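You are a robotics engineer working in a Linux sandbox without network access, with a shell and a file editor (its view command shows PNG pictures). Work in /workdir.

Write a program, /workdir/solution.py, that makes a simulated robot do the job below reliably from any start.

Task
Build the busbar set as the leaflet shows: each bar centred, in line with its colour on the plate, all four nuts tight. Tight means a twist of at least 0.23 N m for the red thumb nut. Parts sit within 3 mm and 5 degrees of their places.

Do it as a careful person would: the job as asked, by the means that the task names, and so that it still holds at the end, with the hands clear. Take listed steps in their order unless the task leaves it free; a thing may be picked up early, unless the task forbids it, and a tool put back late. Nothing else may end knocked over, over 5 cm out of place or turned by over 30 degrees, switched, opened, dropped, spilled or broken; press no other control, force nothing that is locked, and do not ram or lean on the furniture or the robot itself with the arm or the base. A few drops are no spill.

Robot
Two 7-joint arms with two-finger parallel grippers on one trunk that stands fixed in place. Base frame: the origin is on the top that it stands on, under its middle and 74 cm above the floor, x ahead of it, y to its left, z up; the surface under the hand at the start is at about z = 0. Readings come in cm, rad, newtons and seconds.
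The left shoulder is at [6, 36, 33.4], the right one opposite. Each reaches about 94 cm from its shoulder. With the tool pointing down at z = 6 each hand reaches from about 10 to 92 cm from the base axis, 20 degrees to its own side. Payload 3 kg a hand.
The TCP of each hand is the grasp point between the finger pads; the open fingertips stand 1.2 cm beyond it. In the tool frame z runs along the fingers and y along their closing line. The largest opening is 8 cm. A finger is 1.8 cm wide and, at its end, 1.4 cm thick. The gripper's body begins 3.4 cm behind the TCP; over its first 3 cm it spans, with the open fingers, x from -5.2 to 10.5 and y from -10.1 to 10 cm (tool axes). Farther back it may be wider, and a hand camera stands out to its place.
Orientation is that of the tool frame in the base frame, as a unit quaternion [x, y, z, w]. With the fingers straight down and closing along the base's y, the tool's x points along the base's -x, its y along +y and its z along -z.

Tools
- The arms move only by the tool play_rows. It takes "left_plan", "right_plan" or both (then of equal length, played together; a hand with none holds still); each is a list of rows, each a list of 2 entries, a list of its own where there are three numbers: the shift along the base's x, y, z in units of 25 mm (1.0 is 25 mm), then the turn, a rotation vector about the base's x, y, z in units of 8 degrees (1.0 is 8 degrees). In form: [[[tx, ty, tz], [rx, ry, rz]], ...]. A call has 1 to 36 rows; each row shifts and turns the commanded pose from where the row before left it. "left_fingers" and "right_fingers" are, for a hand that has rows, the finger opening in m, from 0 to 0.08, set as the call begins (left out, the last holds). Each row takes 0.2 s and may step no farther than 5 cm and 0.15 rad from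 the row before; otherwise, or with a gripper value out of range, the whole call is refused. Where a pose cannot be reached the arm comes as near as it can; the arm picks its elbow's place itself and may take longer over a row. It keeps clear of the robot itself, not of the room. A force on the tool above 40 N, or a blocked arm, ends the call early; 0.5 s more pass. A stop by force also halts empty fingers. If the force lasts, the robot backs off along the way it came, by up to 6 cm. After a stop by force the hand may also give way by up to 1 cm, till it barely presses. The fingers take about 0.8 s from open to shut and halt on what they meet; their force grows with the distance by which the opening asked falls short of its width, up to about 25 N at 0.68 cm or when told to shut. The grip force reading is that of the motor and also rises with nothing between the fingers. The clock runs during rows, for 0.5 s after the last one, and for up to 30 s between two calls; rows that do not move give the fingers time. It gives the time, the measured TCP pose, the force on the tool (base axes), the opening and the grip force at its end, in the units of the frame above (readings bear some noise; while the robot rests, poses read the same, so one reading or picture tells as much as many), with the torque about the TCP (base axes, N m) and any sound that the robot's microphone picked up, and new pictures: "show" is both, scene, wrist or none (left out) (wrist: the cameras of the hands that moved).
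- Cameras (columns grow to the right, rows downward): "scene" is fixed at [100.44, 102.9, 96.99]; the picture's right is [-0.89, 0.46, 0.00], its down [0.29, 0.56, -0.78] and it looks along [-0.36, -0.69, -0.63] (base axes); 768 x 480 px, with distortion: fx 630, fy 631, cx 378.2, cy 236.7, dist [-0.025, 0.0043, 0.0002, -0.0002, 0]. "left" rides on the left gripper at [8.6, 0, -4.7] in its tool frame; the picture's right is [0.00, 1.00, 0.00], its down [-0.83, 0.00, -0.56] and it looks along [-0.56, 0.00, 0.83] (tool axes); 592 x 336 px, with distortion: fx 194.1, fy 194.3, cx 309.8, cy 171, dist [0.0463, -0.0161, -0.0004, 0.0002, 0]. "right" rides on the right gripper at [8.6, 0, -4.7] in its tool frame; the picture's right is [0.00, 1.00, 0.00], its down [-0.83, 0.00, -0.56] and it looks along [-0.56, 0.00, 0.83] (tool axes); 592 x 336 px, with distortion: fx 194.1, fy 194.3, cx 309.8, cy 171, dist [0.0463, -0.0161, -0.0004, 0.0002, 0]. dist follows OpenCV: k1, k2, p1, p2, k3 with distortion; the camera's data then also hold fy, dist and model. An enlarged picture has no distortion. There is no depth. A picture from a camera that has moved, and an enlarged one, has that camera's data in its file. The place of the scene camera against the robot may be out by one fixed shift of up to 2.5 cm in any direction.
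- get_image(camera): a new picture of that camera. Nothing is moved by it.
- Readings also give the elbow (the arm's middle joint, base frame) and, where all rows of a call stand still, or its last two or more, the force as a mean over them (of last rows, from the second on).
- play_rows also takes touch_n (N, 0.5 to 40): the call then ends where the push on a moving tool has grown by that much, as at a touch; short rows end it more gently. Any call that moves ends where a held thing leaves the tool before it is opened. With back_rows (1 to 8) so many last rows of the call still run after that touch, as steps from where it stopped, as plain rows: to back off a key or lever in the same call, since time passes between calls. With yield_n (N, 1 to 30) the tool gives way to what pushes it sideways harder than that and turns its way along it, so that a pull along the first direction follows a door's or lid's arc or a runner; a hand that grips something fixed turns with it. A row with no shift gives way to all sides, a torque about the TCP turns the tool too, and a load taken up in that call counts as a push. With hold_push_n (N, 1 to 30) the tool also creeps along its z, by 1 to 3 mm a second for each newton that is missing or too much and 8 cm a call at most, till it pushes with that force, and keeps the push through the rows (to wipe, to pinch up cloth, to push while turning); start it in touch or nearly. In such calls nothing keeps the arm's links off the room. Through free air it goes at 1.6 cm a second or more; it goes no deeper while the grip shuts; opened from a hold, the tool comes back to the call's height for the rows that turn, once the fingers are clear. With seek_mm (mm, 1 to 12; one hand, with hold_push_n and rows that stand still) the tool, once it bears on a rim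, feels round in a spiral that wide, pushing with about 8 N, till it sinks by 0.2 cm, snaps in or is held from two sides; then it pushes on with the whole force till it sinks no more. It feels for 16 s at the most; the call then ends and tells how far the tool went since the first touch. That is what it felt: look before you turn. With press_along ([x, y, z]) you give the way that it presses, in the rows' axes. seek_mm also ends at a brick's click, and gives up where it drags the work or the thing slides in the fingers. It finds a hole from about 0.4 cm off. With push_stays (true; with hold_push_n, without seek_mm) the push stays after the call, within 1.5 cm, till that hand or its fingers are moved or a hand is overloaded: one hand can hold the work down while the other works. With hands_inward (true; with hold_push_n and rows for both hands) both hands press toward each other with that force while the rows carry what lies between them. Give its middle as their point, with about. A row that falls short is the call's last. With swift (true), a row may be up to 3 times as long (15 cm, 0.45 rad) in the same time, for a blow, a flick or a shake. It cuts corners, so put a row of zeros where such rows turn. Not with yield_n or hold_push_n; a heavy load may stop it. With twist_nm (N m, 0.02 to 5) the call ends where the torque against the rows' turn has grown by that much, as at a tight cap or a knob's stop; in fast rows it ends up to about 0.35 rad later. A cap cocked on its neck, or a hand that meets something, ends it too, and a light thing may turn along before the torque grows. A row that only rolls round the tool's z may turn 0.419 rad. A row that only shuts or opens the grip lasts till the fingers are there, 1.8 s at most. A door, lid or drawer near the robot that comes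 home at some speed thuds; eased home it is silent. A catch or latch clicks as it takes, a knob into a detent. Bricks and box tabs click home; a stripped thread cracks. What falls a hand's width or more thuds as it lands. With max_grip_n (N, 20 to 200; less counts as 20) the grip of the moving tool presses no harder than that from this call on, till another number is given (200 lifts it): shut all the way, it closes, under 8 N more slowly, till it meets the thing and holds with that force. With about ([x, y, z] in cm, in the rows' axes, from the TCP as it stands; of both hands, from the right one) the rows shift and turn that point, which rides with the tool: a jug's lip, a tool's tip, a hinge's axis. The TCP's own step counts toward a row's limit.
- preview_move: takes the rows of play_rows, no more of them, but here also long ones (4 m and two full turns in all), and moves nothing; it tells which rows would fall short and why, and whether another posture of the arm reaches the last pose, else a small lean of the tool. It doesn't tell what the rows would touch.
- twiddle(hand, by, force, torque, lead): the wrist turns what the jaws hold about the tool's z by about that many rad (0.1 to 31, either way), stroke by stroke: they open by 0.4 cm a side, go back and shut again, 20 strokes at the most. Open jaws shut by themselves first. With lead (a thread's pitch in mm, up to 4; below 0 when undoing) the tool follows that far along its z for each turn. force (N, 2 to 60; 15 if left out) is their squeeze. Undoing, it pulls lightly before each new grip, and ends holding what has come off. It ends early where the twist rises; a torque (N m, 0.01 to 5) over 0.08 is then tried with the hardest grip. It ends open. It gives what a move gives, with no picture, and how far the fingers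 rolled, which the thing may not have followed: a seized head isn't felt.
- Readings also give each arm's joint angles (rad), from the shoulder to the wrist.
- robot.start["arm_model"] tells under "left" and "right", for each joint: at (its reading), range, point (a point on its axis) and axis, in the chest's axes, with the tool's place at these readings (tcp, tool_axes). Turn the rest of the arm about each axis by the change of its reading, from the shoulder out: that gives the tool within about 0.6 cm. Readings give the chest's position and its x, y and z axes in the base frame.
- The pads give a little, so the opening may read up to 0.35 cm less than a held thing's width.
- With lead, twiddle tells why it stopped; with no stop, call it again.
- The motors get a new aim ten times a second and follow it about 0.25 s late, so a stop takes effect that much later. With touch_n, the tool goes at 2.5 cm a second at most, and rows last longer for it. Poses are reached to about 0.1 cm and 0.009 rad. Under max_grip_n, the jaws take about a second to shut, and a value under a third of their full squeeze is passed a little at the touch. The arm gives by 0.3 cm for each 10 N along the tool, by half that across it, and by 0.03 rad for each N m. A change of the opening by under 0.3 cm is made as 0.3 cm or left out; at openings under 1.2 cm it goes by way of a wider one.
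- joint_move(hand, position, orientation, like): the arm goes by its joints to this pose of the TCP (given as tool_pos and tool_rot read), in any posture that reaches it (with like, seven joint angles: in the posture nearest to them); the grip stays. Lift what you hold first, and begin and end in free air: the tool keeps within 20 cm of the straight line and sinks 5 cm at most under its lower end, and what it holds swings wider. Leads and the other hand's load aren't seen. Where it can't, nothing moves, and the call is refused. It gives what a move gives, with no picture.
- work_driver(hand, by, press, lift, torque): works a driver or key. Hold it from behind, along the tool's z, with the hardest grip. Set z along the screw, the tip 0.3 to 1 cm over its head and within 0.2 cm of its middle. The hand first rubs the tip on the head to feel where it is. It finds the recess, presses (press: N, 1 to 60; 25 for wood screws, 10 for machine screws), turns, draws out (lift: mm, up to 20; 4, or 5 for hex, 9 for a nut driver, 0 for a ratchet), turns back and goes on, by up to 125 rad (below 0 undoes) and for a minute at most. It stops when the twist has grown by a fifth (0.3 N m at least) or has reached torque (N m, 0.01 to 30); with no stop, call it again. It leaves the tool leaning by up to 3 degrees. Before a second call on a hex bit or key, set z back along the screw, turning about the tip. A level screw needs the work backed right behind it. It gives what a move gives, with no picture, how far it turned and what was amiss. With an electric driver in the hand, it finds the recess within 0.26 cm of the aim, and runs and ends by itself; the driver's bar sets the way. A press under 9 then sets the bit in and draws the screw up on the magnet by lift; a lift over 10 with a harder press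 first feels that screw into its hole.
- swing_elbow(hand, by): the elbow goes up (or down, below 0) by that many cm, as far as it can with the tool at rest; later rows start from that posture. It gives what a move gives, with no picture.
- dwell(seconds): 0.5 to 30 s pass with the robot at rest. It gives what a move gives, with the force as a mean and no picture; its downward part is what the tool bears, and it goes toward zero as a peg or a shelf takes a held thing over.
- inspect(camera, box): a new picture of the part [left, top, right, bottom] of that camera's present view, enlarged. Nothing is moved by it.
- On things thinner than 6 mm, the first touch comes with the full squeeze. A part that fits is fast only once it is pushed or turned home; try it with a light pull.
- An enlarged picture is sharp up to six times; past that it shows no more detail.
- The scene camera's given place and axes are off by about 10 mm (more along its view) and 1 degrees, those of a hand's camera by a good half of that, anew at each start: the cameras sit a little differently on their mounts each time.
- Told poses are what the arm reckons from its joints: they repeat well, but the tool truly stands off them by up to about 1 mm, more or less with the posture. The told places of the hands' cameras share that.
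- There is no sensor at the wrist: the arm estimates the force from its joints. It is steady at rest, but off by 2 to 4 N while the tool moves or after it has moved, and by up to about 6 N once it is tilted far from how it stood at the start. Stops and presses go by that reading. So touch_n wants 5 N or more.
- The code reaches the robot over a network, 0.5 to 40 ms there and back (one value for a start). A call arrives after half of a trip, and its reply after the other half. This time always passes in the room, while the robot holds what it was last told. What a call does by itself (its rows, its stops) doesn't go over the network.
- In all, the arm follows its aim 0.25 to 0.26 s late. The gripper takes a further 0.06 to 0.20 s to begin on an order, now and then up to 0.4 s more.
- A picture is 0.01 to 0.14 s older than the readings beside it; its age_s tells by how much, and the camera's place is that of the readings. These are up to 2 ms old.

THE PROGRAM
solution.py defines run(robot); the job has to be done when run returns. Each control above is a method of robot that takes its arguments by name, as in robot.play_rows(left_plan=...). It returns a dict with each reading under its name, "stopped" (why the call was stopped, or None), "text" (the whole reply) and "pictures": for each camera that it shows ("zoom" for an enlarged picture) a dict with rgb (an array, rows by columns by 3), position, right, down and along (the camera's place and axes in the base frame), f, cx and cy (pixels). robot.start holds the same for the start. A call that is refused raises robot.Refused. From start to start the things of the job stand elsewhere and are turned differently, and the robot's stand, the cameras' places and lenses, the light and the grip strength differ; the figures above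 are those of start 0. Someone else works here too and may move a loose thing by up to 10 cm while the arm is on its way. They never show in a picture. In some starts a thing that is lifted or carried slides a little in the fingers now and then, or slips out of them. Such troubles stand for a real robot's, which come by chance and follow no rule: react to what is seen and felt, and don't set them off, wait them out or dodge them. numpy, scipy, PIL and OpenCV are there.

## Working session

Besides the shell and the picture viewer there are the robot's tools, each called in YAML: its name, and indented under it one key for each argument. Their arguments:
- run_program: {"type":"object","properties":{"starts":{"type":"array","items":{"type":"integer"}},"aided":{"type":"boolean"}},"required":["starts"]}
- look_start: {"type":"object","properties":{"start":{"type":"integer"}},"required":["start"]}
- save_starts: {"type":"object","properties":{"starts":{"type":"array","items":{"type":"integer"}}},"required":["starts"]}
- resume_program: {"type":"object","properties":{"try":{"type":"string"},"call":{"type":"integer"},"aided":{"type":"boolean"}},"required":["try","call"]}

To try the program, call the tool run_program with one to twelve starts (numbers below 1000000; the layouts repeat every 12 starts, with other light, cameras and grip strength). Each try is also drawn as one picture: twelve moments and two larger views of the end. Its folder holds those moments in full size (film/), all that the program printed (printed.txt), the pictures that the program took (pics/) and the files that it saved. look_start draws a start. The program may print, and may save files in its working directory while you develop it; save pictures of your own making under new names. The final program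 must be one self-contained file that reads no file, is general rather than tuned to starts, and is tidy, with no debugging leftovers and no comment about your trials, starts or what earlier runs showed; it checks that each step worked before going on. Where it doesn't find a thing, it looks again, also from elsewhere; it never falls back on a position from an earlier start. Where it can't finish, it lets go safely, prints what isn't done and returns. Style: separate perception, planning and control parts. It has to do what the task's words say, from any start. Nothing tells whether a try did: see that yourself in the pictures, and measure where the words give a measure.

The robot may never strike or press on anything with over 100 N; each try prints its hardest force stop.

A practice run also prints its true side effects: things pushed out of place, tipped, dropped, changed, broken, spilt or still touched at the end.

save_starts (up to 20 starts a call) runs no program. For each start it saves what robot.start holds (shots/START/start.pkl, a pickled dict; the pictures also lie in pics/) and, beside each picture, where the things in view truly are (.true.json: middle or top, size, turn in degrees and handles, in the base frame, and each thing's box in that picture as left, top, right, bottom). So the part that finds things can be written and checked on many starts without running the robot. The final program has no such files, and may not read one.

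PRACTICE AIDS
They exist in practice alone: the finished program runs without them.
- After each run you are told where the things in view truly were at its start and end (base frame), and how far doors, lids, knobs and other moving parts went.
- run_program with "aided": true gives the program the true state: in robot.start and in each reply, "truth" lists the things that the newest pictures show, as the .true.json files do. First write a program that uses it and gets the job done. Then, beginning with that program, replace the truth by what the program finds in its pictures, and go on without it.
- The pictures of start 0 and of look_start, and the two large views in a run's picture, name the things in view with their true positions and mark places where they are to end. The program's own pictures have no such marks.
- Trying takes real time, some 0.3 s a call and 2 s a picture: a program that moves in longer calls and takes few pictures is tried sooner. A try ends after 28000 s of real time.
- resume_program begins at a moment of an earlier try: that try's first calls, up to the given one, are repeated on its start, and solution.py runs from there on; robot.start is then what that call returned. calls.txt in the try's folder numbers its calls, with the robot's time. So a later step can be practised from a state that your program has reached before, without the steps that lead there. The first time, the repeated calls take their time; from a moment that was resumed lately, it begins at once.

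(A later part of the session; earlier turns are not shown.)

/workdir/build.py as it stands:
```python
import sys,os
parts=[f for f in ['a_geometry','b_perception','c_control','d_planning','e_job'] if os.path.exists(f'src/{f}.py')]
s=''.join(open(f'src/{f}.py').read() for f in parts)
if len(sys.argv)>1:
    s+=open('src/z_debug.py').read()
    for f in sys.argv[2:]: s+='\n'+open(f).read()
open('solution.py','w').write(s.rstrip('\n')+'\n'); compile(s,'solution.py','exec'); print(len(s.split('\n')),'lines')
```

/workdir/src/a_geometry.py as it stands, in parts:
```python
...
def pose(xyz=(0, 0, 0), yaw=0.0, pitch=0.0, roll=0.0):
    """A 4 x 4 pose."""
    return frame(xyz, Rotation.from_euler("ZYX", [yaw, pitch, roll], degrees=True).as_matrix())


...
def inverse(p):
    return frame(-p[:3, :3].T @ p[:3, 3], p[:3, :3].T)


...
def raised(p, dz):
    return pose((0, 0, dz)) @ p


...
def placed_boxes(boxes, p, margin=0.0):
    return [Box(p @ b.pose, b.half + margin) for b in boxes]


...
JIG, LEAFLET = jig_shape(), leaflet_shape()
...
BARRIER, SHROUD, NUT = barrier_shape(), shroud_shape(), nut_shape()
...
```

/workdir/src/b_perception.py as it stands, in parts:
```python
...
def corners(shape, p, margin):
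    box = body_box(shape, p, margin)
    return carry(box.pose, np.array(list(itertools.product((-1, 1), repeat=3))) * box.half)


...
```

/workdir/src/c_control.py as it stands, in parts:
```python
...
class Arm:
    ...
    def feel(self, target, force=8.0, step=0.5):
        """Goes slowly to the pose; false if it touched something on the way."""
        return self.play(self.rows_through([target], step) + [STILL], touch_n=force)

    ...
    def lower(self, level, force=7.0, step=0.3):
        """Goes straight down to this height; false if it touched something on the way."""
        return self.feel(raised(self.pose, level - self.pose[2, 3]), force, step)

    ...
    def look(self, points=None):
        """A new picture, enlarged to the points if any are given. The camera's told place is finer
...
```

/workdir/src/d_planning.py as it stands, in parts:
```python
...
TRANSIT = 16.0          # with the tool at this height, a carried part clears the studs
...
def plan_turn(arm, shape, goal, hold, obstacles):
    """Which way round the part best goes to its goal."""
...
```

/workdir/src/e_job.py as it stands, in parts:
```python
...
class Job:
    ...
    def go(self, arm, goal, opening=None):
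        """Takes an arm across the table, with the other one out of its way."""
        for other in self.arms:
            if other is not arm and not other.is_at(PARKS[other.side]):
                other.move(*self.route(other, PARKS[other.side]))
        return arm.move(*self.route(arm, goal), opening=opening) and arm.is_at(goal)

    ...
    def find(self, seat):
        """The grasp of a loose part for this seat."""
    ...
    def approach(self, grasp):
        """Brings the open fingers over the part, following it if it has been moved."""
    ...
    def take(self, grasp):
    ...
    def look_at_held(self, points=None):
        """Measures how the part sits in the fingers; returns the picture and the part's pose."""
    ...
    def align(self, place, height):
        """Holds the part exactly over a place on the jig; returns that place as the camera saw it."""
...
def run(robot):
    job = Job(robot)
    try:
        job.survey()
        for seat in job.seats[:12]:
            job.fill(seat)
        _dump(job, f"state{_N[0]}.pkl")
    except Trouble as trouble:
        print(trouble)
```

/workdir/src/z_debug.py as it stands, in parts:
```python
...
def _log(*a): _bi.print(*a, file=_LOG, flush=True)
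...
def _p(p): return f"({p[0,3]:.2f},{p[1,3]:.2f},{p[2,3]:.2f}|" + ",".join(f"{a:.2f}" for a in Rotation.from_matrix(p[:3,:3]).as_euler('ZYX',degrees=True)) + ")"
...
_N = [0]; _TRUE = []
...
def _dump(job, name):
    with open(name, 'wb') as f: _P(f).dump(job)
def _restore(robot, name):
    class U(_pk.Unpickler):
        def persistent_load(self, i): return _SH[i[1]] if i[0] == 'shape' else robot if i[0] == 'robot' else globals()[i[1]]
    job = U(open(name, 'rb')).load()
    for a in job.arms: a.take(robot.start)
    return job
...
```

run_program:
  starts: [0,1,3,4,5,7,8,11]
  aided: true

```text
start 0: the program ran to its end; ended at 339 s after 194 calls; force stops 0; side effects: none; picture: runs/016_start0/film.png
truly, at the start (base frame, cm): brown support middle [66.0, 6.5, 1.3], turned -172.0 degrees; grey clamp middle [36.9, 29.3, 1.0], turned -170.0 degrees; brown support middle [60.3, 7.3, 1.3], turned -173.0 degrees; grey clamp middle [27.7, 34.9, 1.0], turned 180.0 degrees; red busbar middle [61.7, -29.3, 1.8], turned 107.0 degrees; yellow busbar middle [69.7, -26.8, 1.8], turned 107.0 degrees; blue busbar middle [57.7, -30.6, 1.8], turned 107.0 degrees; black busbar middle [65.7, -28.1, 1.8], turned 107.0 degrees; phase barrier middle [53.7, -31.8, 3.1], turned 107.0 degrees; phase barrier middle [49.7, -33.1, 3.1], turned 107.0 degrees; phase barrier middle [45.7, -34.3, 3.1], turned 107.0 degrees; clear shroud middle [50.9, 35.0, 1.2], turned 87.0 degrees; red thumb nut middle [66.2, -6.5, 0.8], turned 95.0 degrees; red thumb nut middle [60.6, -5.4, 0.8], turned 100.0 degrees; red thumb nut middle [63.3, 19.8, 0.8], turned 95.0 degrees; red thumb nut middle [55.2, 20.4, 0.8], turned 100.0 degrees
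truly, at the end (base frame, cm): brown support middle [44.7, -5.3, 2.6], turned 100.0 degrees; grey clamp middle [36.9, 29.3, 1.0], turned -170.0 degrees; brown support middle [41.8, 11.5, 2.6], turned -80.0 degrees; grey clamp middle [27.7, 34.9, 1.0], turned 180.0 degrees; red busbar middle [38.2, 2.5, 4.1], turned 100.0 degrees; yellow busbar middle [69.7, -26.8, 1.8], turned 107.0 degrees; blue busbar middle [57.7, -30.6, 1.8], turned 107.0 degrees; black busbar middle [65.7, -28.1, 1.8], turned 107.0 degrees; phase barrier middle [53.7, -31.8, 3.1], turned 107.0 degrees; phase barrier middle [49.7, -33.1, 3.1], turned 107.0 degrees; phase barrier middle [45.7, -34.3, 3.1], turned 107.0 degrees; clear shroud middle [50.9, 35.0, 1.2], turned 87.0 degrees; red thumb nut middle [66.2, -6.5, 0.8], turned 95.0 degrees; red thumb nut middle [60.6, -5.4, 0.8], turned 100.0 degrees; red thumb nut middle [63.3, 19.8, 0.8], turned 95.0 degrees; red thumb nut middle [55.2, 20.4, 0.8], turned 100.0 degrees
## no red bar was found
## gave up
 real 346

start 1: the program ran to its end; ended at 294 s after 190 calls; force stops 0; side effects: none; picture: runs/016_start1/film.png
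truly, at the start (base frame, cm): brown support middle [65.3, -9.1, 1.3], turned 169.0 degrees; grey clamp middle [47.0, 26.7, 1.0], turned 179.0 degrees; brown support middle [59.5, -8.6, 1.3], turned 176.0 degrees; grey clamp middle [36.4, 27.0, 1.0], turned 165.0 degrees; red busbar middle [47.3, -44.9, 1.8], turned 94.0 degrees; yellow busbar middle [55.6, -44.3, 1.8], turned 94.0 degrees; blue busbar middle [43.1, -45.2, 1.8], turned 94.0 degrees; black busbar middle [51.4, -44.6, 1.8], turned 94.0 degrees; phase barrier middle [38.9, -45.5, 3.1], turned 94.0 degrees; phase barrier middle [34.7, -45.8, 3.1], turned 94.0 degrees; phase barrier middle [30.5, -46.1, 3.1], turned 94.0 degrees; clear shroud middle [60.5, 20.7, 1.2], turned 81.0 degrees; red thumb nut middle [64.5, -25.0, 0.8], turned 97.0 degrees; red thumb nut middle [58.7, -22.4, 0.8], turned 86.0 degrees; red thumb nut middle [67.8, 6.1, 0.8], turned 81.0 degrees; red thumb nut middle [61.6, 3.8, 0.8], turned 82.0 degrees
truly, at the end (base frame, cm): brown support middle [43.8, -15.9, 2.6], turned 85.0 degrees; grey clamp middle [47.0, 26.7, 1.0], turned 179.0 degrees; brown support middle [45.2, 1.2, 2.6], turned -95.0 degrees; grey clamp middle [36.4, 27.0, 1.0], turned 165.0 degrees; red busbar middle [39.4, -7.0, 4.1], turned 85.0 degrees; yellow busbar middle [42.8, -7.2, 4.1], turned 86.0 degrees; blue busbar middle [46.2, -7.5, 4.1], turned 85.0 degrees; black busbar middle [49.6, -7.7, 4.1], turned 86.0 degrees; phase barrier middle [38.8, -45.5, 3.1], turned 94.0 degrees; phase barrier middle [34.6, -45.8, 3.1], turned 94.0 degrees; phase barrier middle [30.4, -46.1, 3.1], turned 94.0 degrees; clear shroud middle [60.5, 20.7, 1.2], turned 81.0 degrees; red thumb nut middle [64.5, -25.0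, 0.8], turned 97.0 degrees; red thumb nut middle [58.7, -22.4, 0.8], turned 86.0 degrees; red thumb nut middle [67.8, 6.1, 0.8], turned 81.0 degrees; red thumb nut middle [61.6, 3.8, 0.8], turned 82.0 degrees
## the hand did not get over the barrier
## gave up
 real 329

start 3: the program ran to its end; ended at 171 s after 113 calls; force stops 0; side effects: none; picture: runs/016_start3/film.png
truly, at the start (base frame, cm): brown support middle [67.3, -0.1, 1.3], turned -174.0 degrees; grey clamp middle [47.3, 35.2, 1.0], turned 168.0 degrees; brown support middle [61.0, 0.3, 1.3], turned 175.0 degrees; grey clamp middle [36.8, 31.4, 1.0], turned -180.0 degrees; red busbar middle [50.4, -33.4, 1.8], turned 104.0 degrees; yellow busbar middle [58.5, -31.3, 1.8], turned 104.0 degrees; blue busbar middle [46.3, -34.4, 1.8], turned 104.0 degrees; black busbar middle [54.5, -32.3, 1.8], turned 104.0 degrees; phase barrier middle [42.2, -35.4, 3.1], turned 104.0 degrees; phase barrier middle [38.2, -36.5, 3.1], turned 104.0 degrees; phase barrier middle [34.1, -37.5, 3.1], turned 104.0 degrees; clear shroud middle [62.9, 33.3, 1.2], turned 90.0 degrees; red thumb nut middle [67.2, -16.2, 0.8], turned 94.0 degrees; red thumb nut middle [59.2, -12.3, 0.8], turned 85.0 degrees; red thumb nut middle [67.2, 17.7, 0.8], turned 85.0 degrees; red thumb nut middle [61.6, 15.6, 0.8], turned 79.0 degrees
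truly, at the end (base frame, cm): brown support middle [67.3, -0.1, 1.3], turned -174.0 degrees; grey clamp middle [47.3, 35.2, 1.0], turned 168.0 degrees; brown support middle [61.0, 0.3, 1.3], turned 175.0 degrees; grey clamp middle [36.8, 31.4, 1.0], turned -180.0 degrees; red busbar middle [50.4, -33.4, 1.8], turned 104.0 degrees; yellow busbar middle [58.5, -31.3, 1.8], turned 104.0 degrees; blue busbar middle [46.3, -34.4, 1.8], turned 104.0 degrees; black busbar middle [54.5, -32.3, 1.8], turned 104.0 degrees; phase barrier middle [42.2, -35.4, 3.1], turned 104.0 degrees; phase barrier middle [38.2, -36.5, 3.1], turned 104.0 degrees; phase barrier middle [34.1, -37.5, 3.1], turned 104.0 degrees; clear shroud middle [62.9, 33.3, 1.2], turned 90.0 degrees; red thumb nut middle [67.2, -16.2, 0.8], turned 94.0 degrees; red thumb nut middle [59.2, -12.3, 0.8], turned 85.0 degrees; red thumb nut middle [67.2, 17.7, 0.8], turned 85.0 degrees; red thumb nut middle [61.6, 15.6, 0.8], turned 79.0 degrees
## the support is not where it was seen
## gave up
 real 172

start 4: the program ran to its end; ended at 425 s after 275 calls; force stops 0; side effects: none; picture: runs/016_start4/film.png
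truly, at the start (base frame, cm): brown support middle [66.0, -3.4, 1.3], turned -179.0 degrees; grey clamp middle [46.0, 30.8, 1.0], turned 171.0 degrees; brown support middle [60.6, -1.7, 1.3], turned -179.0 degrees; grey clamp middle [31.1, 21.6, 1.0], turned 145.0 degrees; red busbar middle [57.7, -35.3, 1.8], turned 87.0 degrees; yellow busbar middle [66.1, -35.8, 1.8], turned 87.0 degrees; blue busbar middle [53.5, -35.1, 1.8], turned 87.0 degrees; black busbar middle [61.9, -35.5, 1.8], turned 87.0 degrees; phase barrier middle [49.3, -34.9, 3.1], turned 87.0 degrees; phase barrier middle [45.1, -34.7, 3.1], turned 87.0 degrees; phase barrier middle [40.9, -34.5, 3.1], turned 87.0 degrees; clear shroud middle [61.0, 27.4, 1.2], turned 86.0 degrees; red thumb nut middle [66.9, -16.6, 0.8], turned 66.0 degrees; red thumb nut middle [61.2, -16.3, 0.8], turned 91.0 degrees; red thumb nut middle [67.2, 11.7, 0.8], turned 90.0 degrees; red thumb nut middle [61.3, 12.5, 0.8], turned 95.0 degrees
truly, at the end (base frame, cm): brown support middle [46.3, -11.1, 2.6], turned 91.0 degrees; grey clamp middle [46.3, -11.1, 5.3], turned -90.0 degrees; brown support middle [46.2, 5.9, 2.6], turned -90.0 degrees; grey clamp middle [31.1, 21.6, 1.0], turned 145.0 degrees; red busbar middle [41.1, -2.6, 4.1], turned 90.0 degrees; yellow busbar middle [44.5, -2.6, 4.1], turned 90.0 degrees; blue busbar middle [47.9, -2.6, 4.1], turned 90.0 degrees; black busbar middle [51.3, -2.6, 4.1], turned 90.0 degrees; phase barrier middle [42.9, -2.6, 4.0], turned 90.0 degrees; phase barrier middle [49.7, -2.5, 4.0], turned 90.0 degrees; phase barrier middle [46.3, -2.5, 4.0], turned 90.0 degrees; clear shroud middle [61.0, 27.4, 1.2], turned 86.0 degrees; red thumb nut middle [66.9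, -16.6, 0.8], turned 66.0 degrees; red thumb nut middle [61.2, -16.3, 0.8], turned 91.0 degrees; red thumb nut middle [67.2, 11.7, 0.8], turned 90.0 degrees; red thumb nut middle [61.3, 12.5, 0.8], turned 95.0 degrees
## the fingers met something on their way to the clamp
## gave up
 real 467

start 5: the program ran to its end; ended at 284 s after 166 calls; force stops 0; side effects: none; picture: runs/016_start5/film.png
truly, at the start (base frame, cm): brown support middle [65.7, -2.9, 1.3], turned 170.0 degrees; grey clamp middle [42.5, 27.4, 1.0], turned 176.0 degrees; brown support middle [59.2, -2.1, 1.3], turned -177.0 degrees; grey clamp middle [36.0, 31.4, 1.0], turned -177.0 degrees; red busbar middle [50.5, -41.5, 1.8], turned 84.0 degrees; yellow busbar middle [58.9, -42.3, 1.8], turned 84.0 degrees; blue busbar middle [46.3, -41.0, 1.8], turned 84.0 degrees; black busbar middle [54.7, -41.9, 1.8], turned 84.0 degrees; phase barrier middle [42.2, -40.6, 3.1], turned 84.0 degrees; phase barrier middle [38.0, -40.2, 3.1], turned 84.0 degrees; phase barrier middle [33.8, -39.8, 3.1], turned 84.0 degrees; clear shroud middle [55.6, 28.2, 1.2], turned 91.0 degrees; red thumb nut middle [66.1, -20.8, 0.8], turned 111.0 degrees; red thumb nut middle [58.5, -24.0, 0.8], turned 80.0 degrees; red thumb nut middle [67.5, 14.2, 0.8], turned 85.0 degrees; red thumb nut middle [65.9, 9.3, 0.8], turned 91.0 degrees
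truly, at the end (base frame, cm): brown support middle [44.5, -11.9, 2.6], turned 91.0 degrees; grey clamp middle [42.5, 27.4, 1.0], turned 176.0 degrees; brown support middle [44.4, 5.1, 2.6], turned -89.0 degrees; grey clamp middle [36.0, 31.4, 1.0], turned -177.0 degrees; red busbar middle [39.3, -3.3, 4.1], turned 91.0 degrees; yellow busbar middle [58.9, -42.3, 1.8], turned 84.0 degrees; blue busbar middle [46.3, -41.0, 1.8], turned 84.0 degrees; black busbar middle [54.7, -41.9, 1.8], turned 84.0 degrees; phase barrier middle [42.2, -40.6, 3.1], turned 84.0 degrees; phase barrier middle [38.0, -40.2, 3.1], turned 84.0 degrees; phase barrier middle [33.8, -39.8, 3.1], turned 84.0 degrees; clear shroud middle [55.6, 28.2, 1.2], turned 91.0 degrees; red thumb nut middle [66.1, -20.8, 0.8], turned 111.0 degrees; red thumb nut middle [58.5, -24.0, 0.8], turned 80.0 degrees; red thumb nut middle [67.5, 14.2, 0.8], turned 85.0 degrees; red thumb nut middle [65.9, 9.3, 0.8], turned 91.0 degrees
## no red bar was found
## gave up
 real 290

start 7: the program ran to its end; ended at 285 s after 185 calls; force stops 0; side effects: none; picture: runs/016_start7/film.png
truly, at the start (base frame, cm): brown support middle [66.2, -9.7, 1.3], turned 175.0 degrees; grey clamp middle [46.8, 22.9, 1.0], turned 178.0 degrees; brown support middle [61.3, -6.2, 1.3], turned 178.0 degrees; grey clamp middle [39.9, 27.1, 1.0], turned 161.0 degrees; red busbar middle [49.5, -39.0, 1.8], turned 81.0 degrees; yellow busbar middle [57.8, -40.4, 1.8], turned 81.0 degrees; blue busbar middle [45.3, -38.4, 1.8], turned 81.0 degrees; black busbar middle [53.6, -39.7, 1.8], turned 81.0 degrees; phase barrier middle [41.2, -37.7, 3.1], turned 81.0 degrees; phase barrier middle [37.0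, -37.0, 3.1], turned 81.0 degrees; clear shroud middle [65.1, 24.7, 1.2], turned 84.0 degrees; red thumb nut middle [65.5, -26.4, 0.8], turned 59.0 degrees; red thumb nut middle [59.0, -22.0, 0.8], turned 78.0 degrees; red thumb nut middle [68.9, 6.1, 0.8], turned 117.0 degrees; red thumb nut middle [62.4, 7.3, 0.8], turned 82.0 degrees; bar rest middle [45.3, -38.4, 0.8], turned 81.0 degrees
truly, at the end (base frame, cm): brown support middle [45.2, -14.6, 2.6], turned 84.0 degrees; grey clamp middle [46.8, 22.9, 1.0], turned 178.0 degrees; brown support middle [46.8, 2.3, 2.6], turned -96.0 degrees; grey clamp middle [39.9, 27.1, 1.0], turned 161.0 degrees; red busbar middle [41.0, -5.7, 4.1], turned 84.0 degrees; yellow busbar middle [44.3, -5.9, 4.1], turned 85.0 degrees; blue busbar middle [47.7, -6.2, 4.1], turned 84.0 degrees; black busbar middle [51.1, -6.6, 4.1], turned 84.0 degrees; phase barrier middle [41.1, -37.7, 3.1], turned 81.0 degrees; phase barrier middle [42.6, -5.7, 4.0], turned 84.0 degrees; phase barrier middle [32.9, -36.3, 3.1], turned 81.0 degrees; clear shroud middle [65.1, 24.7, 1.2], turned 84.0 degrees; red thumb nut middle [65.5, -26.4, 0.8], turned 59.0 degrees; red thumb nut middle [59.0, -22.0, 0.8], turned 78.0 degrees; red thumb nut middle [68.9, 6.1, 0.8], turned 117.0 degrees; red thumb nut middle [62.4, 7.3, 0.8], turned 82.0 degrees
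## the hand did not get over the barrier
## gave up
 real 320

start 8: the program ran to its end; ended at 424 s after 269 calls; force stops 0; side effects: none; picture: runs/016_start8/film.png
truly, at the start (base frame, cm): brown support middle [65.1, -8.8, 1.3], turned 176.0 degrees; grey clamp middle [47.6, 29.2, 1.0], turned 164.0 degrees; brown support middle [60.2, -7.1, 1.3], turned 174.0 degrees; grey clamp middle [39.7, 27.5, 1.0], turned 168.0 degrees; red busbar middle [55.3, -43.1, 1.8], turned 89.0 degrees; yellow busbar middle [63.7, -43.3, 1.8], turned 89.0 degrees; blue busbar middle [51.1, -43.0, 1.8], turned 89.0 degrees; black busbar middle [59.5, -43.2, 1.8], turned 89.0 degrees; phase barrier middle [46.9, -42.9, 3.1], turned 89.0 degrees; phase barrier middle [42.7, -42.8, 3.1], turned 89.0 degrees; phase barrier middle [38.5, -42.7, 3.1], turned 89.0 degrees; clear shroud middle [61.9, 23.3, 1.2], turned 85.0 degrees; red thumb nut middle [63.6, -24.5, 0.8], turned 109.0 degrees; red thumb nut middle [59.0, -20.7, 0.8], turned 85.0 degrees; red thumb nut middle [67.1, 5.1, 0.8], turned 64.0 degrees; red thumb nut middle [61.0, 5.4, 0.8], turned 84.0 degrees
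truly, at the end (base frame, cm): brown support middle [44.6, -14.3, 2.6], turned 85.0 degrees; grey clamp middle [46.0, 2.7, 5.3], turned -95.0 degrees; brown support middle [46.1, 2.8, 2.6], turned -95.0 degrees; grey clamp middle [44.6, -14.2, 5.3], turned -94.0 degrees; red busbar middle [40.3, -5.2, 4.1], turned 85.0 degrees; yellow busbar middle [43.6, -5.5, 4.1], turned 85.0 degrees; blue busbar middle [47.1, -5.7, 4.1], turned 85.0 degrees; black busbar middle [50.4, -6.1, 4.1], turned 85.0 degrees; phase barrier middle [42.0, -5.2, 4.0], turned 85.0 degrees; phase barrier middle [48.7, -5.9, 4.0], turned 85.0 degrees; phase barrier middle [45.4, -5.6, 4.0], turned 85.0 degrees; clear shroud middle [45.3, -5.8, 7.5], turned 85.0 degrees; red thumb nut middle [63.6, -24.5, 0.8], turned 109.0 degrees; red thumb nut middle [59.0, -20.7, 0.8], turned 85.0 degrees; red thumb nut middle [67.1, 5.1, 0.8], turned 64.0 degrees; red thumb nut middle [61.0, 5.4, 0.8], turned 84.0 degrees
## left clamp: 0.6 mm and 0.3 degrees from its place 0.8611111111111112 1.0
## shroud: 0.6 mm and 0.2 degrees from its place 0.968831168831168 1.0
 real 456

start 11: the program ran to its end; ended at 389 s after 248 calls; force stops 0; side effects: none; picture: runs/016_start11/film.png
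truly, at the start (base frame, cm): brown support middle [67.4, 1.9, 1.3], turned -171.0 degrees; grey clamp middle [42.7, 25.8, 1.0], turned -179.0 degrees; brown support middle [61.5, 1.5, 1.3], turned -172.0 degrees; grey clamp middle [30.5, 28.1, 1.0], turned 155.0 degrees; red busbar middle [53.4, -34.7, 1.8], turned 97.0 degrees; yellow busbar middle [61.8, -33.6, 1.8], turned 97.0 degrees; blue busbar middle [49.3, -35.2, 1.8], turned 97.0 degrees; black busbar middle [57.6, -34.1, 1.8], turned 97.0 degrees; phase barrier middle [45.1, -35.8, 3.1], turned 97.0 degrees; phase barrier middle [41.0, -36.3, 3.1], turned 97.0 degrees; phase barrier middle [36.8, -36.8, 3.1], turned 97.0 degrees; clear shroud middle [57.3, 31.2, 1.2], turned 97.0 degrees; red thumb nut middle [66.3, -19.7, 0.8], turned 61.0 degrees; red thumb nut middle [66.7, -13.1, 0.8], turned 75.0 degrees; red thumb nut middle [65.5, 16.2, 0.8], turned 95.0 degrees; red thumb nut middle [60.3, 16.3, 0.8], turned 88.0 degrees
truly, at the end (base frame, cm): brown support middle [46.0, 7.2, 2.6], turned -87.0 degrees; grey clamp middle [47.1, -9.8, 5.3], turned 94.0 degrees; brown support middle [47.1, -9.8, 2.6], turned 94.0 degrees; grey clamp middle [30.5, 28.1, 1.0], turned 155.0 degrees; red busbar middle [41.5, -1.6, 4.1], turned 93.0 degrees; yellow busbar middle [44.9, -1.3, 4.1], turned 94.0 degrees; blue busbar middle [48.2, -1.2, 4.1], turned 94.0 degrees; black busbar middle [51.7, -1.0, 4.1], turned 94.0 degrees; phase barrier middle [46.5, -1.3, 4.0], turned 93.0 degrees; phase barrier middle [49.9, -1.1, 4.0], turned 93.0 degrees; phase barrier middle [43.1, -1.5, 4.0], turned 93.0 degrees; clear shroud middle [57.3, 31.2, 1.2], turned 97.0 degrees; red thumb nut middle [66.3, -19.7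, 0.8], turned 61.0 degrees; red thumb nut middle [66.7, -13.1, 0.8], turned 75.0 degrees; red thumb nut middle [65.5, 16.2, 0.8], turned 95.0 degrees; red thumb nut middle [60.3, 16.3, 0.8], turned 88.0 degrees
## the hand did not get over the clamp
## gave up
 real 414
```

```bash
cd /workdir && for s in 0 1 3 4 5 7 8 11; do echo "--- $s"; grep -E "^##|STOP" runs/016_start$s/log.txt | grep -v "mm and 0\.[0-9] degrees.* 0\.9" | cut -c1-200 | awk '!seen[$0]++' | head -12; done; ls runs/016_start8/*.pkl
```

```text
--- 0
    #49 t93.4 l (45.01,-5.41,10.70|-170.02,-0.09,-0.24) w2.77 F[-0.6  0.4 -1.2] M[0.   0.05 0.03] STOP stopped in row 4 : TOUCH 
    #50 t99.8 l (44.85,-5.37,4.05|-170.36,-0.24,0.09) w2.77 F[-0.8 -2.  -1.6] M[ 0.21 -0.13  0.15] STOP stopped in row 3 : it sank and bears again, or is held from two sides ['the left tool went since
    #92 t165.6 r (38.37,2.42,5.10|99.98,-0.73,0.02) w0.49 F[ 1.2  0.6 -1.7] M[0.12 0.04 0.  ] STOP stopped in row 7 : TOUCH 
    #93 t171.3 r (38.19,2.50,4.99|99.82,-0.85,-0.48) w0.49 F[ 1.9 -0.7 -1.3] M[ 0.14 -0.09 -0.13] STOP stopped in row 3 : it sank and bears again, or is held from two sides ['the right tool went since
## the red bar is not in its place
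## no red bar was found
## gave up
--- 1
    #63 t112.7 r (59.46,-8.41,14.41|85.22,-0.08,-0.08) w0.00 F[ 2.   0.7 -2.6] M[-0.07  0.13 -0.13] STOP stopped in row 4 : the held thing left the tool 
## the support has slipped out of the fingers
    #78 t134.4 r (45.09,1.27,8.79|175.64,0.45,-0.13) w2.80 F[-0.9  2.2 -3.7] M[-0.16  0.06 -0.07] STOP stopped in row 11 : TOUCH 
    #79 t144.8 r (45.11,1.30,3.91|175.64,0.35,0.10) w2.80 F[ 0.2 -0.5 -4.2] M[ 0.08  0.19 -0.11] STOP stopped in row 3 : it sank and bears again, or is held from two sides ['the right tool went since 
## red bar: 0.6 mm and 0.2 degrees from its place 1.0 1.0
    #114 t193.2 r (55.75,-44.14,15.83|94.13,0.16,0.17) w0.00 F[-0.5  1.3 -2.4] M[-0.03 -0.19 -0.16] STOP stopped in row 4 : the held thing left the tool 
## the yellow bar has slipped out of the fingers
    #132 t216.9 r (42.75,-7.10,5.02|85.87,-0.49,-0.14) w0.49 F[ 0.7  1.8 -3.8] M[-0.11  0.02 -0.1 ] STOP stopped in row 7 : TOUCH 
## the hand did not get over the barrier
## gave up
--- 3
## the support is not where it was seen
## gave up
--- 4
## right support: 0.7 mm and 0.1 degrees from its place 0.8611111111111112 1.0
## left support: 0.7 mm and 0.1 degrees from its place 0.8666666666666667 1.0
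    #86 t152.9 r (41.13,-2.64,4.99|90.16,-0.40,-0.24) w0.48 F[-1.1 -1.  -0.8] M[ 0.05 -0.03  0.18] STOP stopped in row 6 : TOUCH 
    #104 t179.9 r (44.57,-2.65,5.27|90.49,-0.73,0.08) w0.48 F[-0.7  0.4 -1.5] M[-0.23 -0.14 -0.01] STOP stopped in row 7 : TOUCH 
## blue bar: 1.2 mm and 0.3 degrees from its place 1.0 1.0
    #139 t226.3 r (61.79,-35.35,15.98|86.92,-0.33,-0.15) w0.00 F[-0.4 -2.3 -0.5] M[ 0.16  0.03 -0.09] STOP stopped in row 5 : the held thing left the tool 
## the black bar has slipped out of the fingers
    #154 t249.0 r (51.38,-2.62,5.02|90.49,0.24,0.41) w0.48 F[-1.7  1.1 -1.8] M[-0.34 -0.11 -0.06] STOP stopped in row 7 : TOUCH 
## barrier 1: 0.8 mm and 0.2 degrees from its place 1.0 1.0
## barrier 2: 1.1 mm and 0.1 degrees from its place 1.0 1.0
## barrier 3: 1.1 mm and 0.1 degrees from its place 1.0 1.0
    #234 t358.9 l (44.57,-11.17,8.11|0.34,-0.34,-0.34) w2.76 F[ 0.2 -0.7 -0.4] M[ 0.13 -0.21  0.03] STOP stopped in row 12 : TOUCH 
--- 5
    #86 t155.2 r (39.43,-3.34,5.00|90.65,-0.89,0.08) w0.48 F[-0.3 -0.5 -0.1] M[ 0.17 -0.01  0.1 ] STOP stopped in row 6 : TOUCH 
## red bar: 2.2 mm and 0.3 degrees from its place 1.0 1.0
## the red bar is not in its place
## the red bar is not where it was seen
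## no red bar was found
## gave up
--- 7
    #83 t149.8 r (40.93,-5.73,5.01|84.25,-0.41,-0.06) w0.49 F[ 0.1 -0.1 -2.6] M[ 0.09 -0.04  0.  ] STOP stopped in row 7 : TOUCH 
    #104 t178.2 r (44.33,-5.96,5.06|84.57,-0.32,0.18) w0.49 F[ 1.5 -1.1 -2.1] M[0.13 0.19 0.06] STOP stopped in row 6 : TOUCH 
    #125 t206.6 r (47.70,-6.26,5.04|84.48,-0.48,0.19) w0.49 F[ 0.2 -1.6 -1.4] M[ 0.21 -0.05  0.03] STOP stopped in row 7 : TOUCH 
## blue bar: 1.3 mm and 0.1 degrees from its place 1.0 1.0
## black bar: 1.2 mm and 0.2 degrees from its place 1.0 1.0
## barrier 1: 1.1 mm and 0.1 degrees from its place 1.0 1.0
## the hand did not get over the barrier
## gave up
--- 8
    #48 t96.6 r (44.71,-14.27,4.01|-4.70,-0.11,0.12) w2.80 F[0.9 0.9 0.9] M[-0.08 -0.02  0.02] STOP stopped in row 26 : TOUCH 
## right support: 0.8 mm and 0.1 degrees from its place 0.8277777777777777 1.0
    #86 t157.3 r (40.33,-5.28,4.96|85.22,-0.17,-0.16) w0.48 F[ 1.8 -0.4 -2.3] M[-0.04  0.   -0.01] STOP stopped in row 7 : TOUCH 
    #127 t216.2 r (47.05,-5.81,5.06|85.38,-0.49,0.02) w0.48 F[ 0.2 -1.  -2.2] M[ 0.   -0.11  0.02] STOP stopped in row 6 : TOUCH 
## blue bar: 1.4 mm and 0.0 degrees from its place 1.0 1.0
    #145 t243.8 r (50.43,-6.14,5.04|85.22,0.16,-0.01) w0.48 F[ 1.6  0.9 -0.3] M[-0.07  0.07  0.06] STOP stopped in row 7 : TOUCH 
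## barrier 1: 2.1 mm and 0.0 degrees from its place 1.0 1.0
## barrier 2: 1.0 mm and 0.1 degrees from its place 1.0 1.0
## barrier 3: 0.7 mm and 0.0 degrees from its place 1.0 1.0
## right clamp: 1.0 mm and 0.3 degrees from its place 0.7444444444444445 1.0
## left clamp: 0.6 mm and 0.3 degrees from its place 0.8611111111111112 1.0
--- 11
    #48 t93.4 l (47.03,-9.94,9.10|-176.10,0.58,-0.21) w2.79 F[-1.6  0.8  4.2] M[ 0.12 -0.4   0.25] STOP stopped in row 10 : TOUCH 
    #49 t99.8 l (46.97,-9.82,4.06|-176.22,0.24,-0.22) w2.79 F[-1.2  0.6 -0.7] M[-0.05 -0.21  0.14] STOP stopped in row 3 : it sank and bears again, or is held from two sides ['the left tool went since
    #106 t188.1 r (44.87,-1.44,5.04|93.49,-0.17,0.16) w0.48 F[ 0.3 -2.1  0.3] M[ 0.3  -0.13  0.13] STOP stopped in row 7 : TOUCH 
## barrier 1: 0.4 mm and 0.1 degrees from its place 1.0 1.0
## barrier 2: 0.9 mm and 0.2 degrees from its place 1.0 1.0
## barrier 3: 0.7 mm and 0.3 degrees from its place 1.0 1.0
    #227 t360.6 l (48.75,-9.78,8.56|-175.99,-0.34,-0.13) w2.79 F[-0.4  1.5  3.3] M[ 0.09 -0.16  0.15] STOP stopped in row 10 : TOUCH 
    #228 t364.9 l (48.67,-9.78,6.52|-175.99,2.18,-0.04) w2.79 F[-1.2  1.4  3.9] M[-0.12 -0.08 -0.07] STOP stopped in row 3 : it sank and bears again, or is held from two sides ['the left tool went sin
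## right clamp: 1.8 mm and 0.3 degrees from its place 0.7388888888888889 1.0
## the hand did not get over the clamp
## gave up
runs/016_start8/state111.pkl
runs/016_start8/state132.pkl
runs/016_start8/state150.pkl
runs/016_start8/state171.pkl
runs/016_start8/state190.pkl
runs/016_start8/state212.pkl
runs/016_start8/state231.pkl
runs/016_start8/state251.pkl
runs/016_start8/state269.pkl
runs/016_start8/state32.pkl
runs/016_start8/state53.pkl
runs/016_start8/state73.pkl
runs/016_start8/state91.pkl
runs/016_start8/views.pkl
```

```bash
cd /workdir
cat > exp.py <<'E'
def _main(robot):
    job=_restore(robot,'/workdir/runs/016_start8/state269.pkl')
    _log([(p.shape.name,_p(p.pose),round(p.merit,2)) for p in job.loose])
    seat=job.seats[12]
    grasp=job.approach(job.find(seat)); job.take(grasp)
    arm=grasp.arm; jig=job.jigs[arm.side]
    place = seat.pose @ plan_turn(arm, seat.shape, jig @ seat.pose, job.held.hold, placed_boxes(LEAFLET.bulk, job.leaflet))
    height = seat.entry + 0.6 - seat.pose[2, 3]
    tool = jig @ place @ job.held.hold
    job.go(arm, raised(tool, TRANSIT - tool[2, 3]))
    job.look_at_held(corners(NUT, arm.pose@inverse(job.held.hold),1.0))
    arm.feel(raised(jig @ place, height) @ job.held.hold)
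    goal = job.align(place, height)
    job.look_at_held(corners(NUT, raised(arm.pose@inverse(job.held.hold),-1),1.5))
    level = (goal @ job.held.hold)[2, 3]; _log('level',level)
    _dump(job,f'state{_N[0]}.pkl')
    arm.lower(level-0.1)
    job.look_at_held(corners(NUT, raised(arm.pose@inverse(job.held.hold),-1),1.5))
    _dump(job,f'state{_N[0]}.pkl')
    r=robot.twiddle(hand=arm.side,by=12,force=15,torque=0.3,lead=1.25); arm.take(r); _log(r['text'][:1500]); _log(list(r))
    arm.look(corners(NUT, raised(arm.pose@inverse(job.held.hold),-1),1.5))
E
python3 build.py debug exp.py
```

```text
1293 lines
```

resume_program:
  try: "016_start8"
  call: 269
  aided: true

```text
start 8: the program ran to its end; ended at 490 s after 19 calls; force stops 0; side effects: none; picture: runs/017_start8/film.png
truly, at the start (base frame, cm): brown support middle [65.1, -8.8, 1.3], turned 176.0 degrees; grey clamp middle [47.6, 29.2, 1.0], turned 164.0 degrees; brown support middle [60.2, -7.1, 1.3], turned 174.0 degrees; grey clamp middle [39.7, 27.5, 1.0], turned 168.0 degrees; red busbar middle [55.3, -43.1, 1.8], turned 89.0 degrees; yellow busbar middle [63.7, -43.3, 1.8], turned 89.0 degrees; blue busbar middle [51.1, -43.0, 1.8], turned 89.0 degrees; black busbar middle [59.5, -43.2, 1.8], turned 89.0 degrees; phase barrier middle [46.9, -42.9, 3.1], turned 89.0 degrees; phase barrier middle [42.7, -42.8, 3.1], turned 89.0 degrees; phase barrier middle [38.5, -42.7, 3.1], turned 89.0 degrees; clear shroud middle [61.9, 23.3, 1.2], turned 85.0 degrees; red thumb nut middle [63.6, -24.5, 0.8], turned 109.0 degrees; red thumb nut middle [59.0, -20.7, 0.8], turned 85.0 degrees; red thumb nut middle [67.1, 5.1, 0.8], turned 64.0 degrees; red thumb nut middle [61.0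, 5.4, 0.8], turned 84.0 degrees
truly, at the end (base frame, cm): brown support middle [44.6, -14.3, 2.6], turned 85.0 degrees; grey clamp middle [46.0, 2.7, 5.3], turned -95.0 degrees; brown support middle [46.1, 2.8, 2.6], turned -95.0 degrees; grey clamp middle [44.6, -14.2, 5.3], turned -94.0 degrees; red busbar middle [40.3, -5.2, 4.1], turned 85.0 degrees; yellow busbar middle [43.6, -5.5, 4.1], turned 85.0 degrees; blue busbar middle [47.1, -5.7, 4.1], turned 85.0 degrees; black busbar middle [50.4, -6.1, 4.1], turned 85.0 degrees; phase barrier middle [42.0, -5.2, 4.0], turned 85.0 degrees; phase barrier middle [48.7, -5.9, 4.0], turned 85.0 degrees; phase barrier middle [45.4, -5.6, 4.0], turned 85.0 degrees; clear shroud middle [45.3, -5.8, 7.5], turned 85.0 degrees; red thumb nut middle [63.6, -24.5, 0.8], turned 109.0 degrees; red thumb nut middle [59.0, -20.7, 0.8], turned 85.0 degrees; red thumb nut middle [67.1, 5.1, 0.8], turned 64.0 degrees; red thumb nut middle [53.9, 1.5, 8.1], turned 178.0 degrees
 real 436
```

```bash
cd /workdir && grep -v "TRUTH.*\(busbar\|barrier\|clamp\|support\|shroud\)" runs/017_start8/log.txt | cut -c1-420 | grep -v "^left_\|^right_\|^chest" | tail -70
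```

```text
        TRUTH red thumb nut (63.6, -24.5, 0.8) 109.0 0
        TRUTH red thumb nut (59.0, -20.7, 0.8) 85.0 0
        TRUTH red thumb nut (67.1, 5.1, 0.8) 64.0 0
        TRUTH red thumb nut (61.0, 5.4, 0.8) 84.0 0
    #0 t424.4 l (45.34,-5.70,15.98|-94.45,14.22,-0.31) w7.96 F[-1.2 -1.2 -1.1] M[ 0.23 -0.31 -0.1 ]  ['0.95 times; it has an f, cx and cy of its own']
    #0 t424.4 r (44.93,-47.99,29.99|45.18,-0.36,-0.03) w8.00 F[0.5 0.3 1.1] M[-0.09  0.14 -0.04]  ['0.95 times; it has an f, cx and cy of its own']
[('black bar', '(31.56,41.40,0.71|175.25,0.02,0.09)', np.float64(0.87)), ('nut', '(60.92,5.36,-0.01|0.00,0.01,0.00)', np.float64(0.6)), ('nut', '(67.08,5.08,-0.01|0.00,0.01,0.00)', np.float64(0.54)), ('nut', '(59.00,-20.80,-0.01|-0.00,0.01,-0.02)', np.float64(0.5)), ('nut', '(63.63,-24.49,-0.01|0.00,0.01,0.01)', np.float64(0.45))]
  > approach call 0 real 374 left (60.92,5.36,-0.01|-150.00,-0.00,-0.01) hold[0.   0.   1.55] open4.20 room0.40
    #1 t427.2 l (60.88,5.32,16.00|-149.85,13.84,0.28) w7.96 F[-0.9 -1.8 -0.5] M[ 0.23 -0.22  0.01]  
    view 0 left f185 noise 1.1 approach
      fit nut (67.17,5.21,-0.00|-0.00,0.00,-0.00) q0.52 c1.00 s1.00 e[0.03 0.04 0.1 ] d[ 0.    0.06 -0.   -0.    0.   -0.  ]
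      fit nut (61.04,5.46,-0.01|-0.00,-0.01,0.00) q0.59 c1.00 s1.00 e[0.04 0.04 0.1 ] d[ 0.03  0.02 -0.01  0.   -0.01 -0.  ]
    #3 t430.1 l (61.04,5.48,7.21|-149.98,0.06,-0.22) w4.16 F[-0.7 -0.1 -1.2] M[ 0.04 -0.24  0.07]  
    view 1 left f428 noise 0.7 approach
      fit nut (60.93,5.38,-0.08|-150.00,0.05,0.00) q0.94 c1.00 s1.00 e[0.06 0.01 0.06] d[ 0.04  0.02 -0.07  0.01  0.05 -0.  ]
  > take call 4 real 379 left (60.93,5.38,-0.08|-150.00,0.05,0.00) hold[0.   0.   1.55] open4.20 room0.55
    #5 t431.2 l (60.98,5.36,7.22|-149.98,0.17,-0.19) w4.16 F[-0.9  0.6 -1.1] M[ 0.02 -0.15  0.01]  
    #6 t434.3 l (60.94,5.35,1.48|-149.98,0.16,0.28) w4.16 F[-0.9 -0.8  0.7] M[ 0.15 -0.14  0.08]  
    #7 t435.4 l (60.94,5.35,1.49|-149.98,0.16,0.28) w2.88 F[-0.8 -0.8  0.9] M[ 0.14 -0.14  0.09]  
        TRUTH red thumb nut (61.0, 5.4, 3.3) 84.0 0
    #8 t437.0 l (60.97,5.35,3.99|-149.98,0.16,0.28) w2.88 F[ 0.6 -1.3 -2.7] M[ 0.23 -0.01 -0.14]  
        TRUTH red thumb nut (53.5, 2.1, 15.3) 139.0 0
    #9 t440.5 l (53.50,2.06,16.00|-95.03,-0.08,-0.08) w2.88 F[ 0.1 -1.1 -1.4] M[ 0.22 -0.05 -0.07]  
  > look_at_held call 9 real 388 
    view 2 left f406 noise 0.8 look_at_held
      fit nut (53.50,2.01,14.42|-94.93,-0.36,-0.17) q0.97 c0.76 s0.96 e[0.1  0.01 0.04] d[ 0.06  0.02 -0.01 -0.07 -0.31 -0.  ]
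      fit nut (53.41,0.71,13.85|-94.92,-5.43,-0.17) q0.79 c0.83 s0.97 e[0.11 0.02 0.06] d[ 0.1   0.04 -0.09 -0.08  0.63  0.  ]
      hold (-0.05,-0.02,1.59|0.00,0.31,0.07)
        TRUTH red thumb nut (53.5, 2.2, 9.4) 139.0 0
    #11 t443.8 l (53.49,2.15,10.12|-94.94,-0.01,-0.16) w2.88 F[ 0.6 -0.5 -0.4] M[0.09 0.01 0.09]  
  > align call 11 real 391  
  > look_at_held call 11 real 391
    view 3 left f185 noise 0.9 look_at_held
      fit nut (53.51,2.01,8.50|-94.93,-0.29,-0.16) q0.96 c0.84 s0.96 e[0.12 0.02 0.06] d[ 0.07 -0.   -0.03 -0.02  0.05  0.  ]
      fit nut (53.47,1.30,8.17|-94.93,-2.98,-0.23) q0.75 c0.88 s0.97 e[0.15 0.02 0.08] d[-0.09  0.02  0.04 -0.08  0.03  0.  ]
      hold (-0.13,-0.02,1.62|0.00,0.26,0.10)
      fit jig (45.39,-5.63,1.29|-4.74,-0.08,-0.03) q0.80 c0.77 s0.28 e[0.02 0.01 0.02] d[ 0.04  0.12 -0.01  0.01 -0.05  0.12]
        TRUTH red thumb nut (53.5, 2.4, 9.5) 139.0 0
    #13 t445.0 l (53.53,2.36,10.21|-94.94,0.26,0.39) w2.88 F[ 1.4 -1.2 -2.4] M[ 0.27  0.05 -0.06]  
  > look_at_held call 13 real 393
    view 4 left f185 noise 0.9 look_at_held
      fit nut (53.52,2.20,8.58|-94.94,-0.08,0.26) q0.96 c0.85 s0.96 e[0.12 0.02 0.06] d[ 0.03 -0.   -0.01 -0.02 -0.01  0.  ]
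      fit nut (53.48,1.53,8.27|-94.96,-2.73,0.19) q0.75 c0.88 s0.96 e[0.15 0.02 0.08] d[-0.12  0.02  0.04 -0.08  0.01  0.  ]
      hold (-0.15,-0.02,1.63|0.00,0.27,0.11)
      fit jig (45.37,-5.63,1.29|-4.79,-0.08,-0.04) q0.81 c0.84 s0.28 e[0.02 0.01 0.02] d[ 0.02  0.12 -0.01  0.   -0.04  0.06]
  > look_at_held call 14 real 394 
    view 5 left f369 noise 0.7 look_at_held
      fit nut (53.52,2.21,8.58|-94.94,-0.23,0.24) q0.98 c0.84 s0.95 e[0.1  0.02 0.04] d[-0.01  0.    0.01 -0.01 -0.15  0.  ]
      fit nut (53.52,2.15,8.55|-94.94,-0.62,0.24) q0.97 c0.85 s0.95 e[0.1  0.02 0.05] d[-0.11  0.01  0.03 -0.01  0.13  0.  ]
      hold (-0.13,-0.03,1.63|0.00,0.41,0.12)
level 8.319582016401029
        TRUTH red thumb nut (53.6, 2.4, 8.7) 139.0 0
    #16 t446.8 l (53.58,2.36,9.43|-94.94,0.26,0.39) w2.88 F[-0.1 -0.8 -0.4] M[ 0.18 -0.06  0.  ] STOP stopped in row 5 : TOUCH 
  > look_at_held call 16 real 396 
    view 6 left f369 noise 0.7 look_at_held
      fit nut (53.55,2.24,7.79|-94.94,-0.42,0.22) q0.97 c0.84 s0.96 e[0.09 0.02 0.04] d[-0.01 -0.    0.01 -0.01 -0.2   0.  ]
      fit nut (53.55,2.18,7.76|-94.95,-0.81,0.21) q0.97 c0.85 s0.95 e[0.1  0.02 0.05] d[-0.11  0.    0.04 -0.02  0.08  0.  ]
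      hold (-0.12,-0.02,1.62|0.00,0.62,0.13)
        TRUTH red thumb nut (53.9, 1.5, 8.1) 178.0 54
    #18 t490.1 l (53.52,2.05,9.59|117.42,0.12,-0.47) w4.52 F[ 0.5 -0.8  0.3] M[ 0.22 -0.11  0.02]  ['fingers rolled: 12.008', 'strokes: 5']
time: 490.1
fingers rolled: 12.008
strokes: 5
['stopped', 'text', 'time', 'left_tool_pos', 'left_tool_rot', 'left_wrist_force', 'left_mean force', 'left_wrist_torque', 'left_grip_width', 'left_finger_force', 'left_joint angles', 'left_elbow', 'right_tool_pos', 'right_tool_rot', 'right_wrist_force', 'right_mean force', 'right_wrist_torque', 'right_grip_width', 'right_finger_force', 'right_joint angles', 'right_elbow', 'chest position', 'chest axes', 'fingers roll
    view 7 left f367 noise 0.7 _main
```

```bash
cd /workdir && python3 tmp/vw.py 017_start8 3 5 6 7 -p
```

```text
(no output)
```

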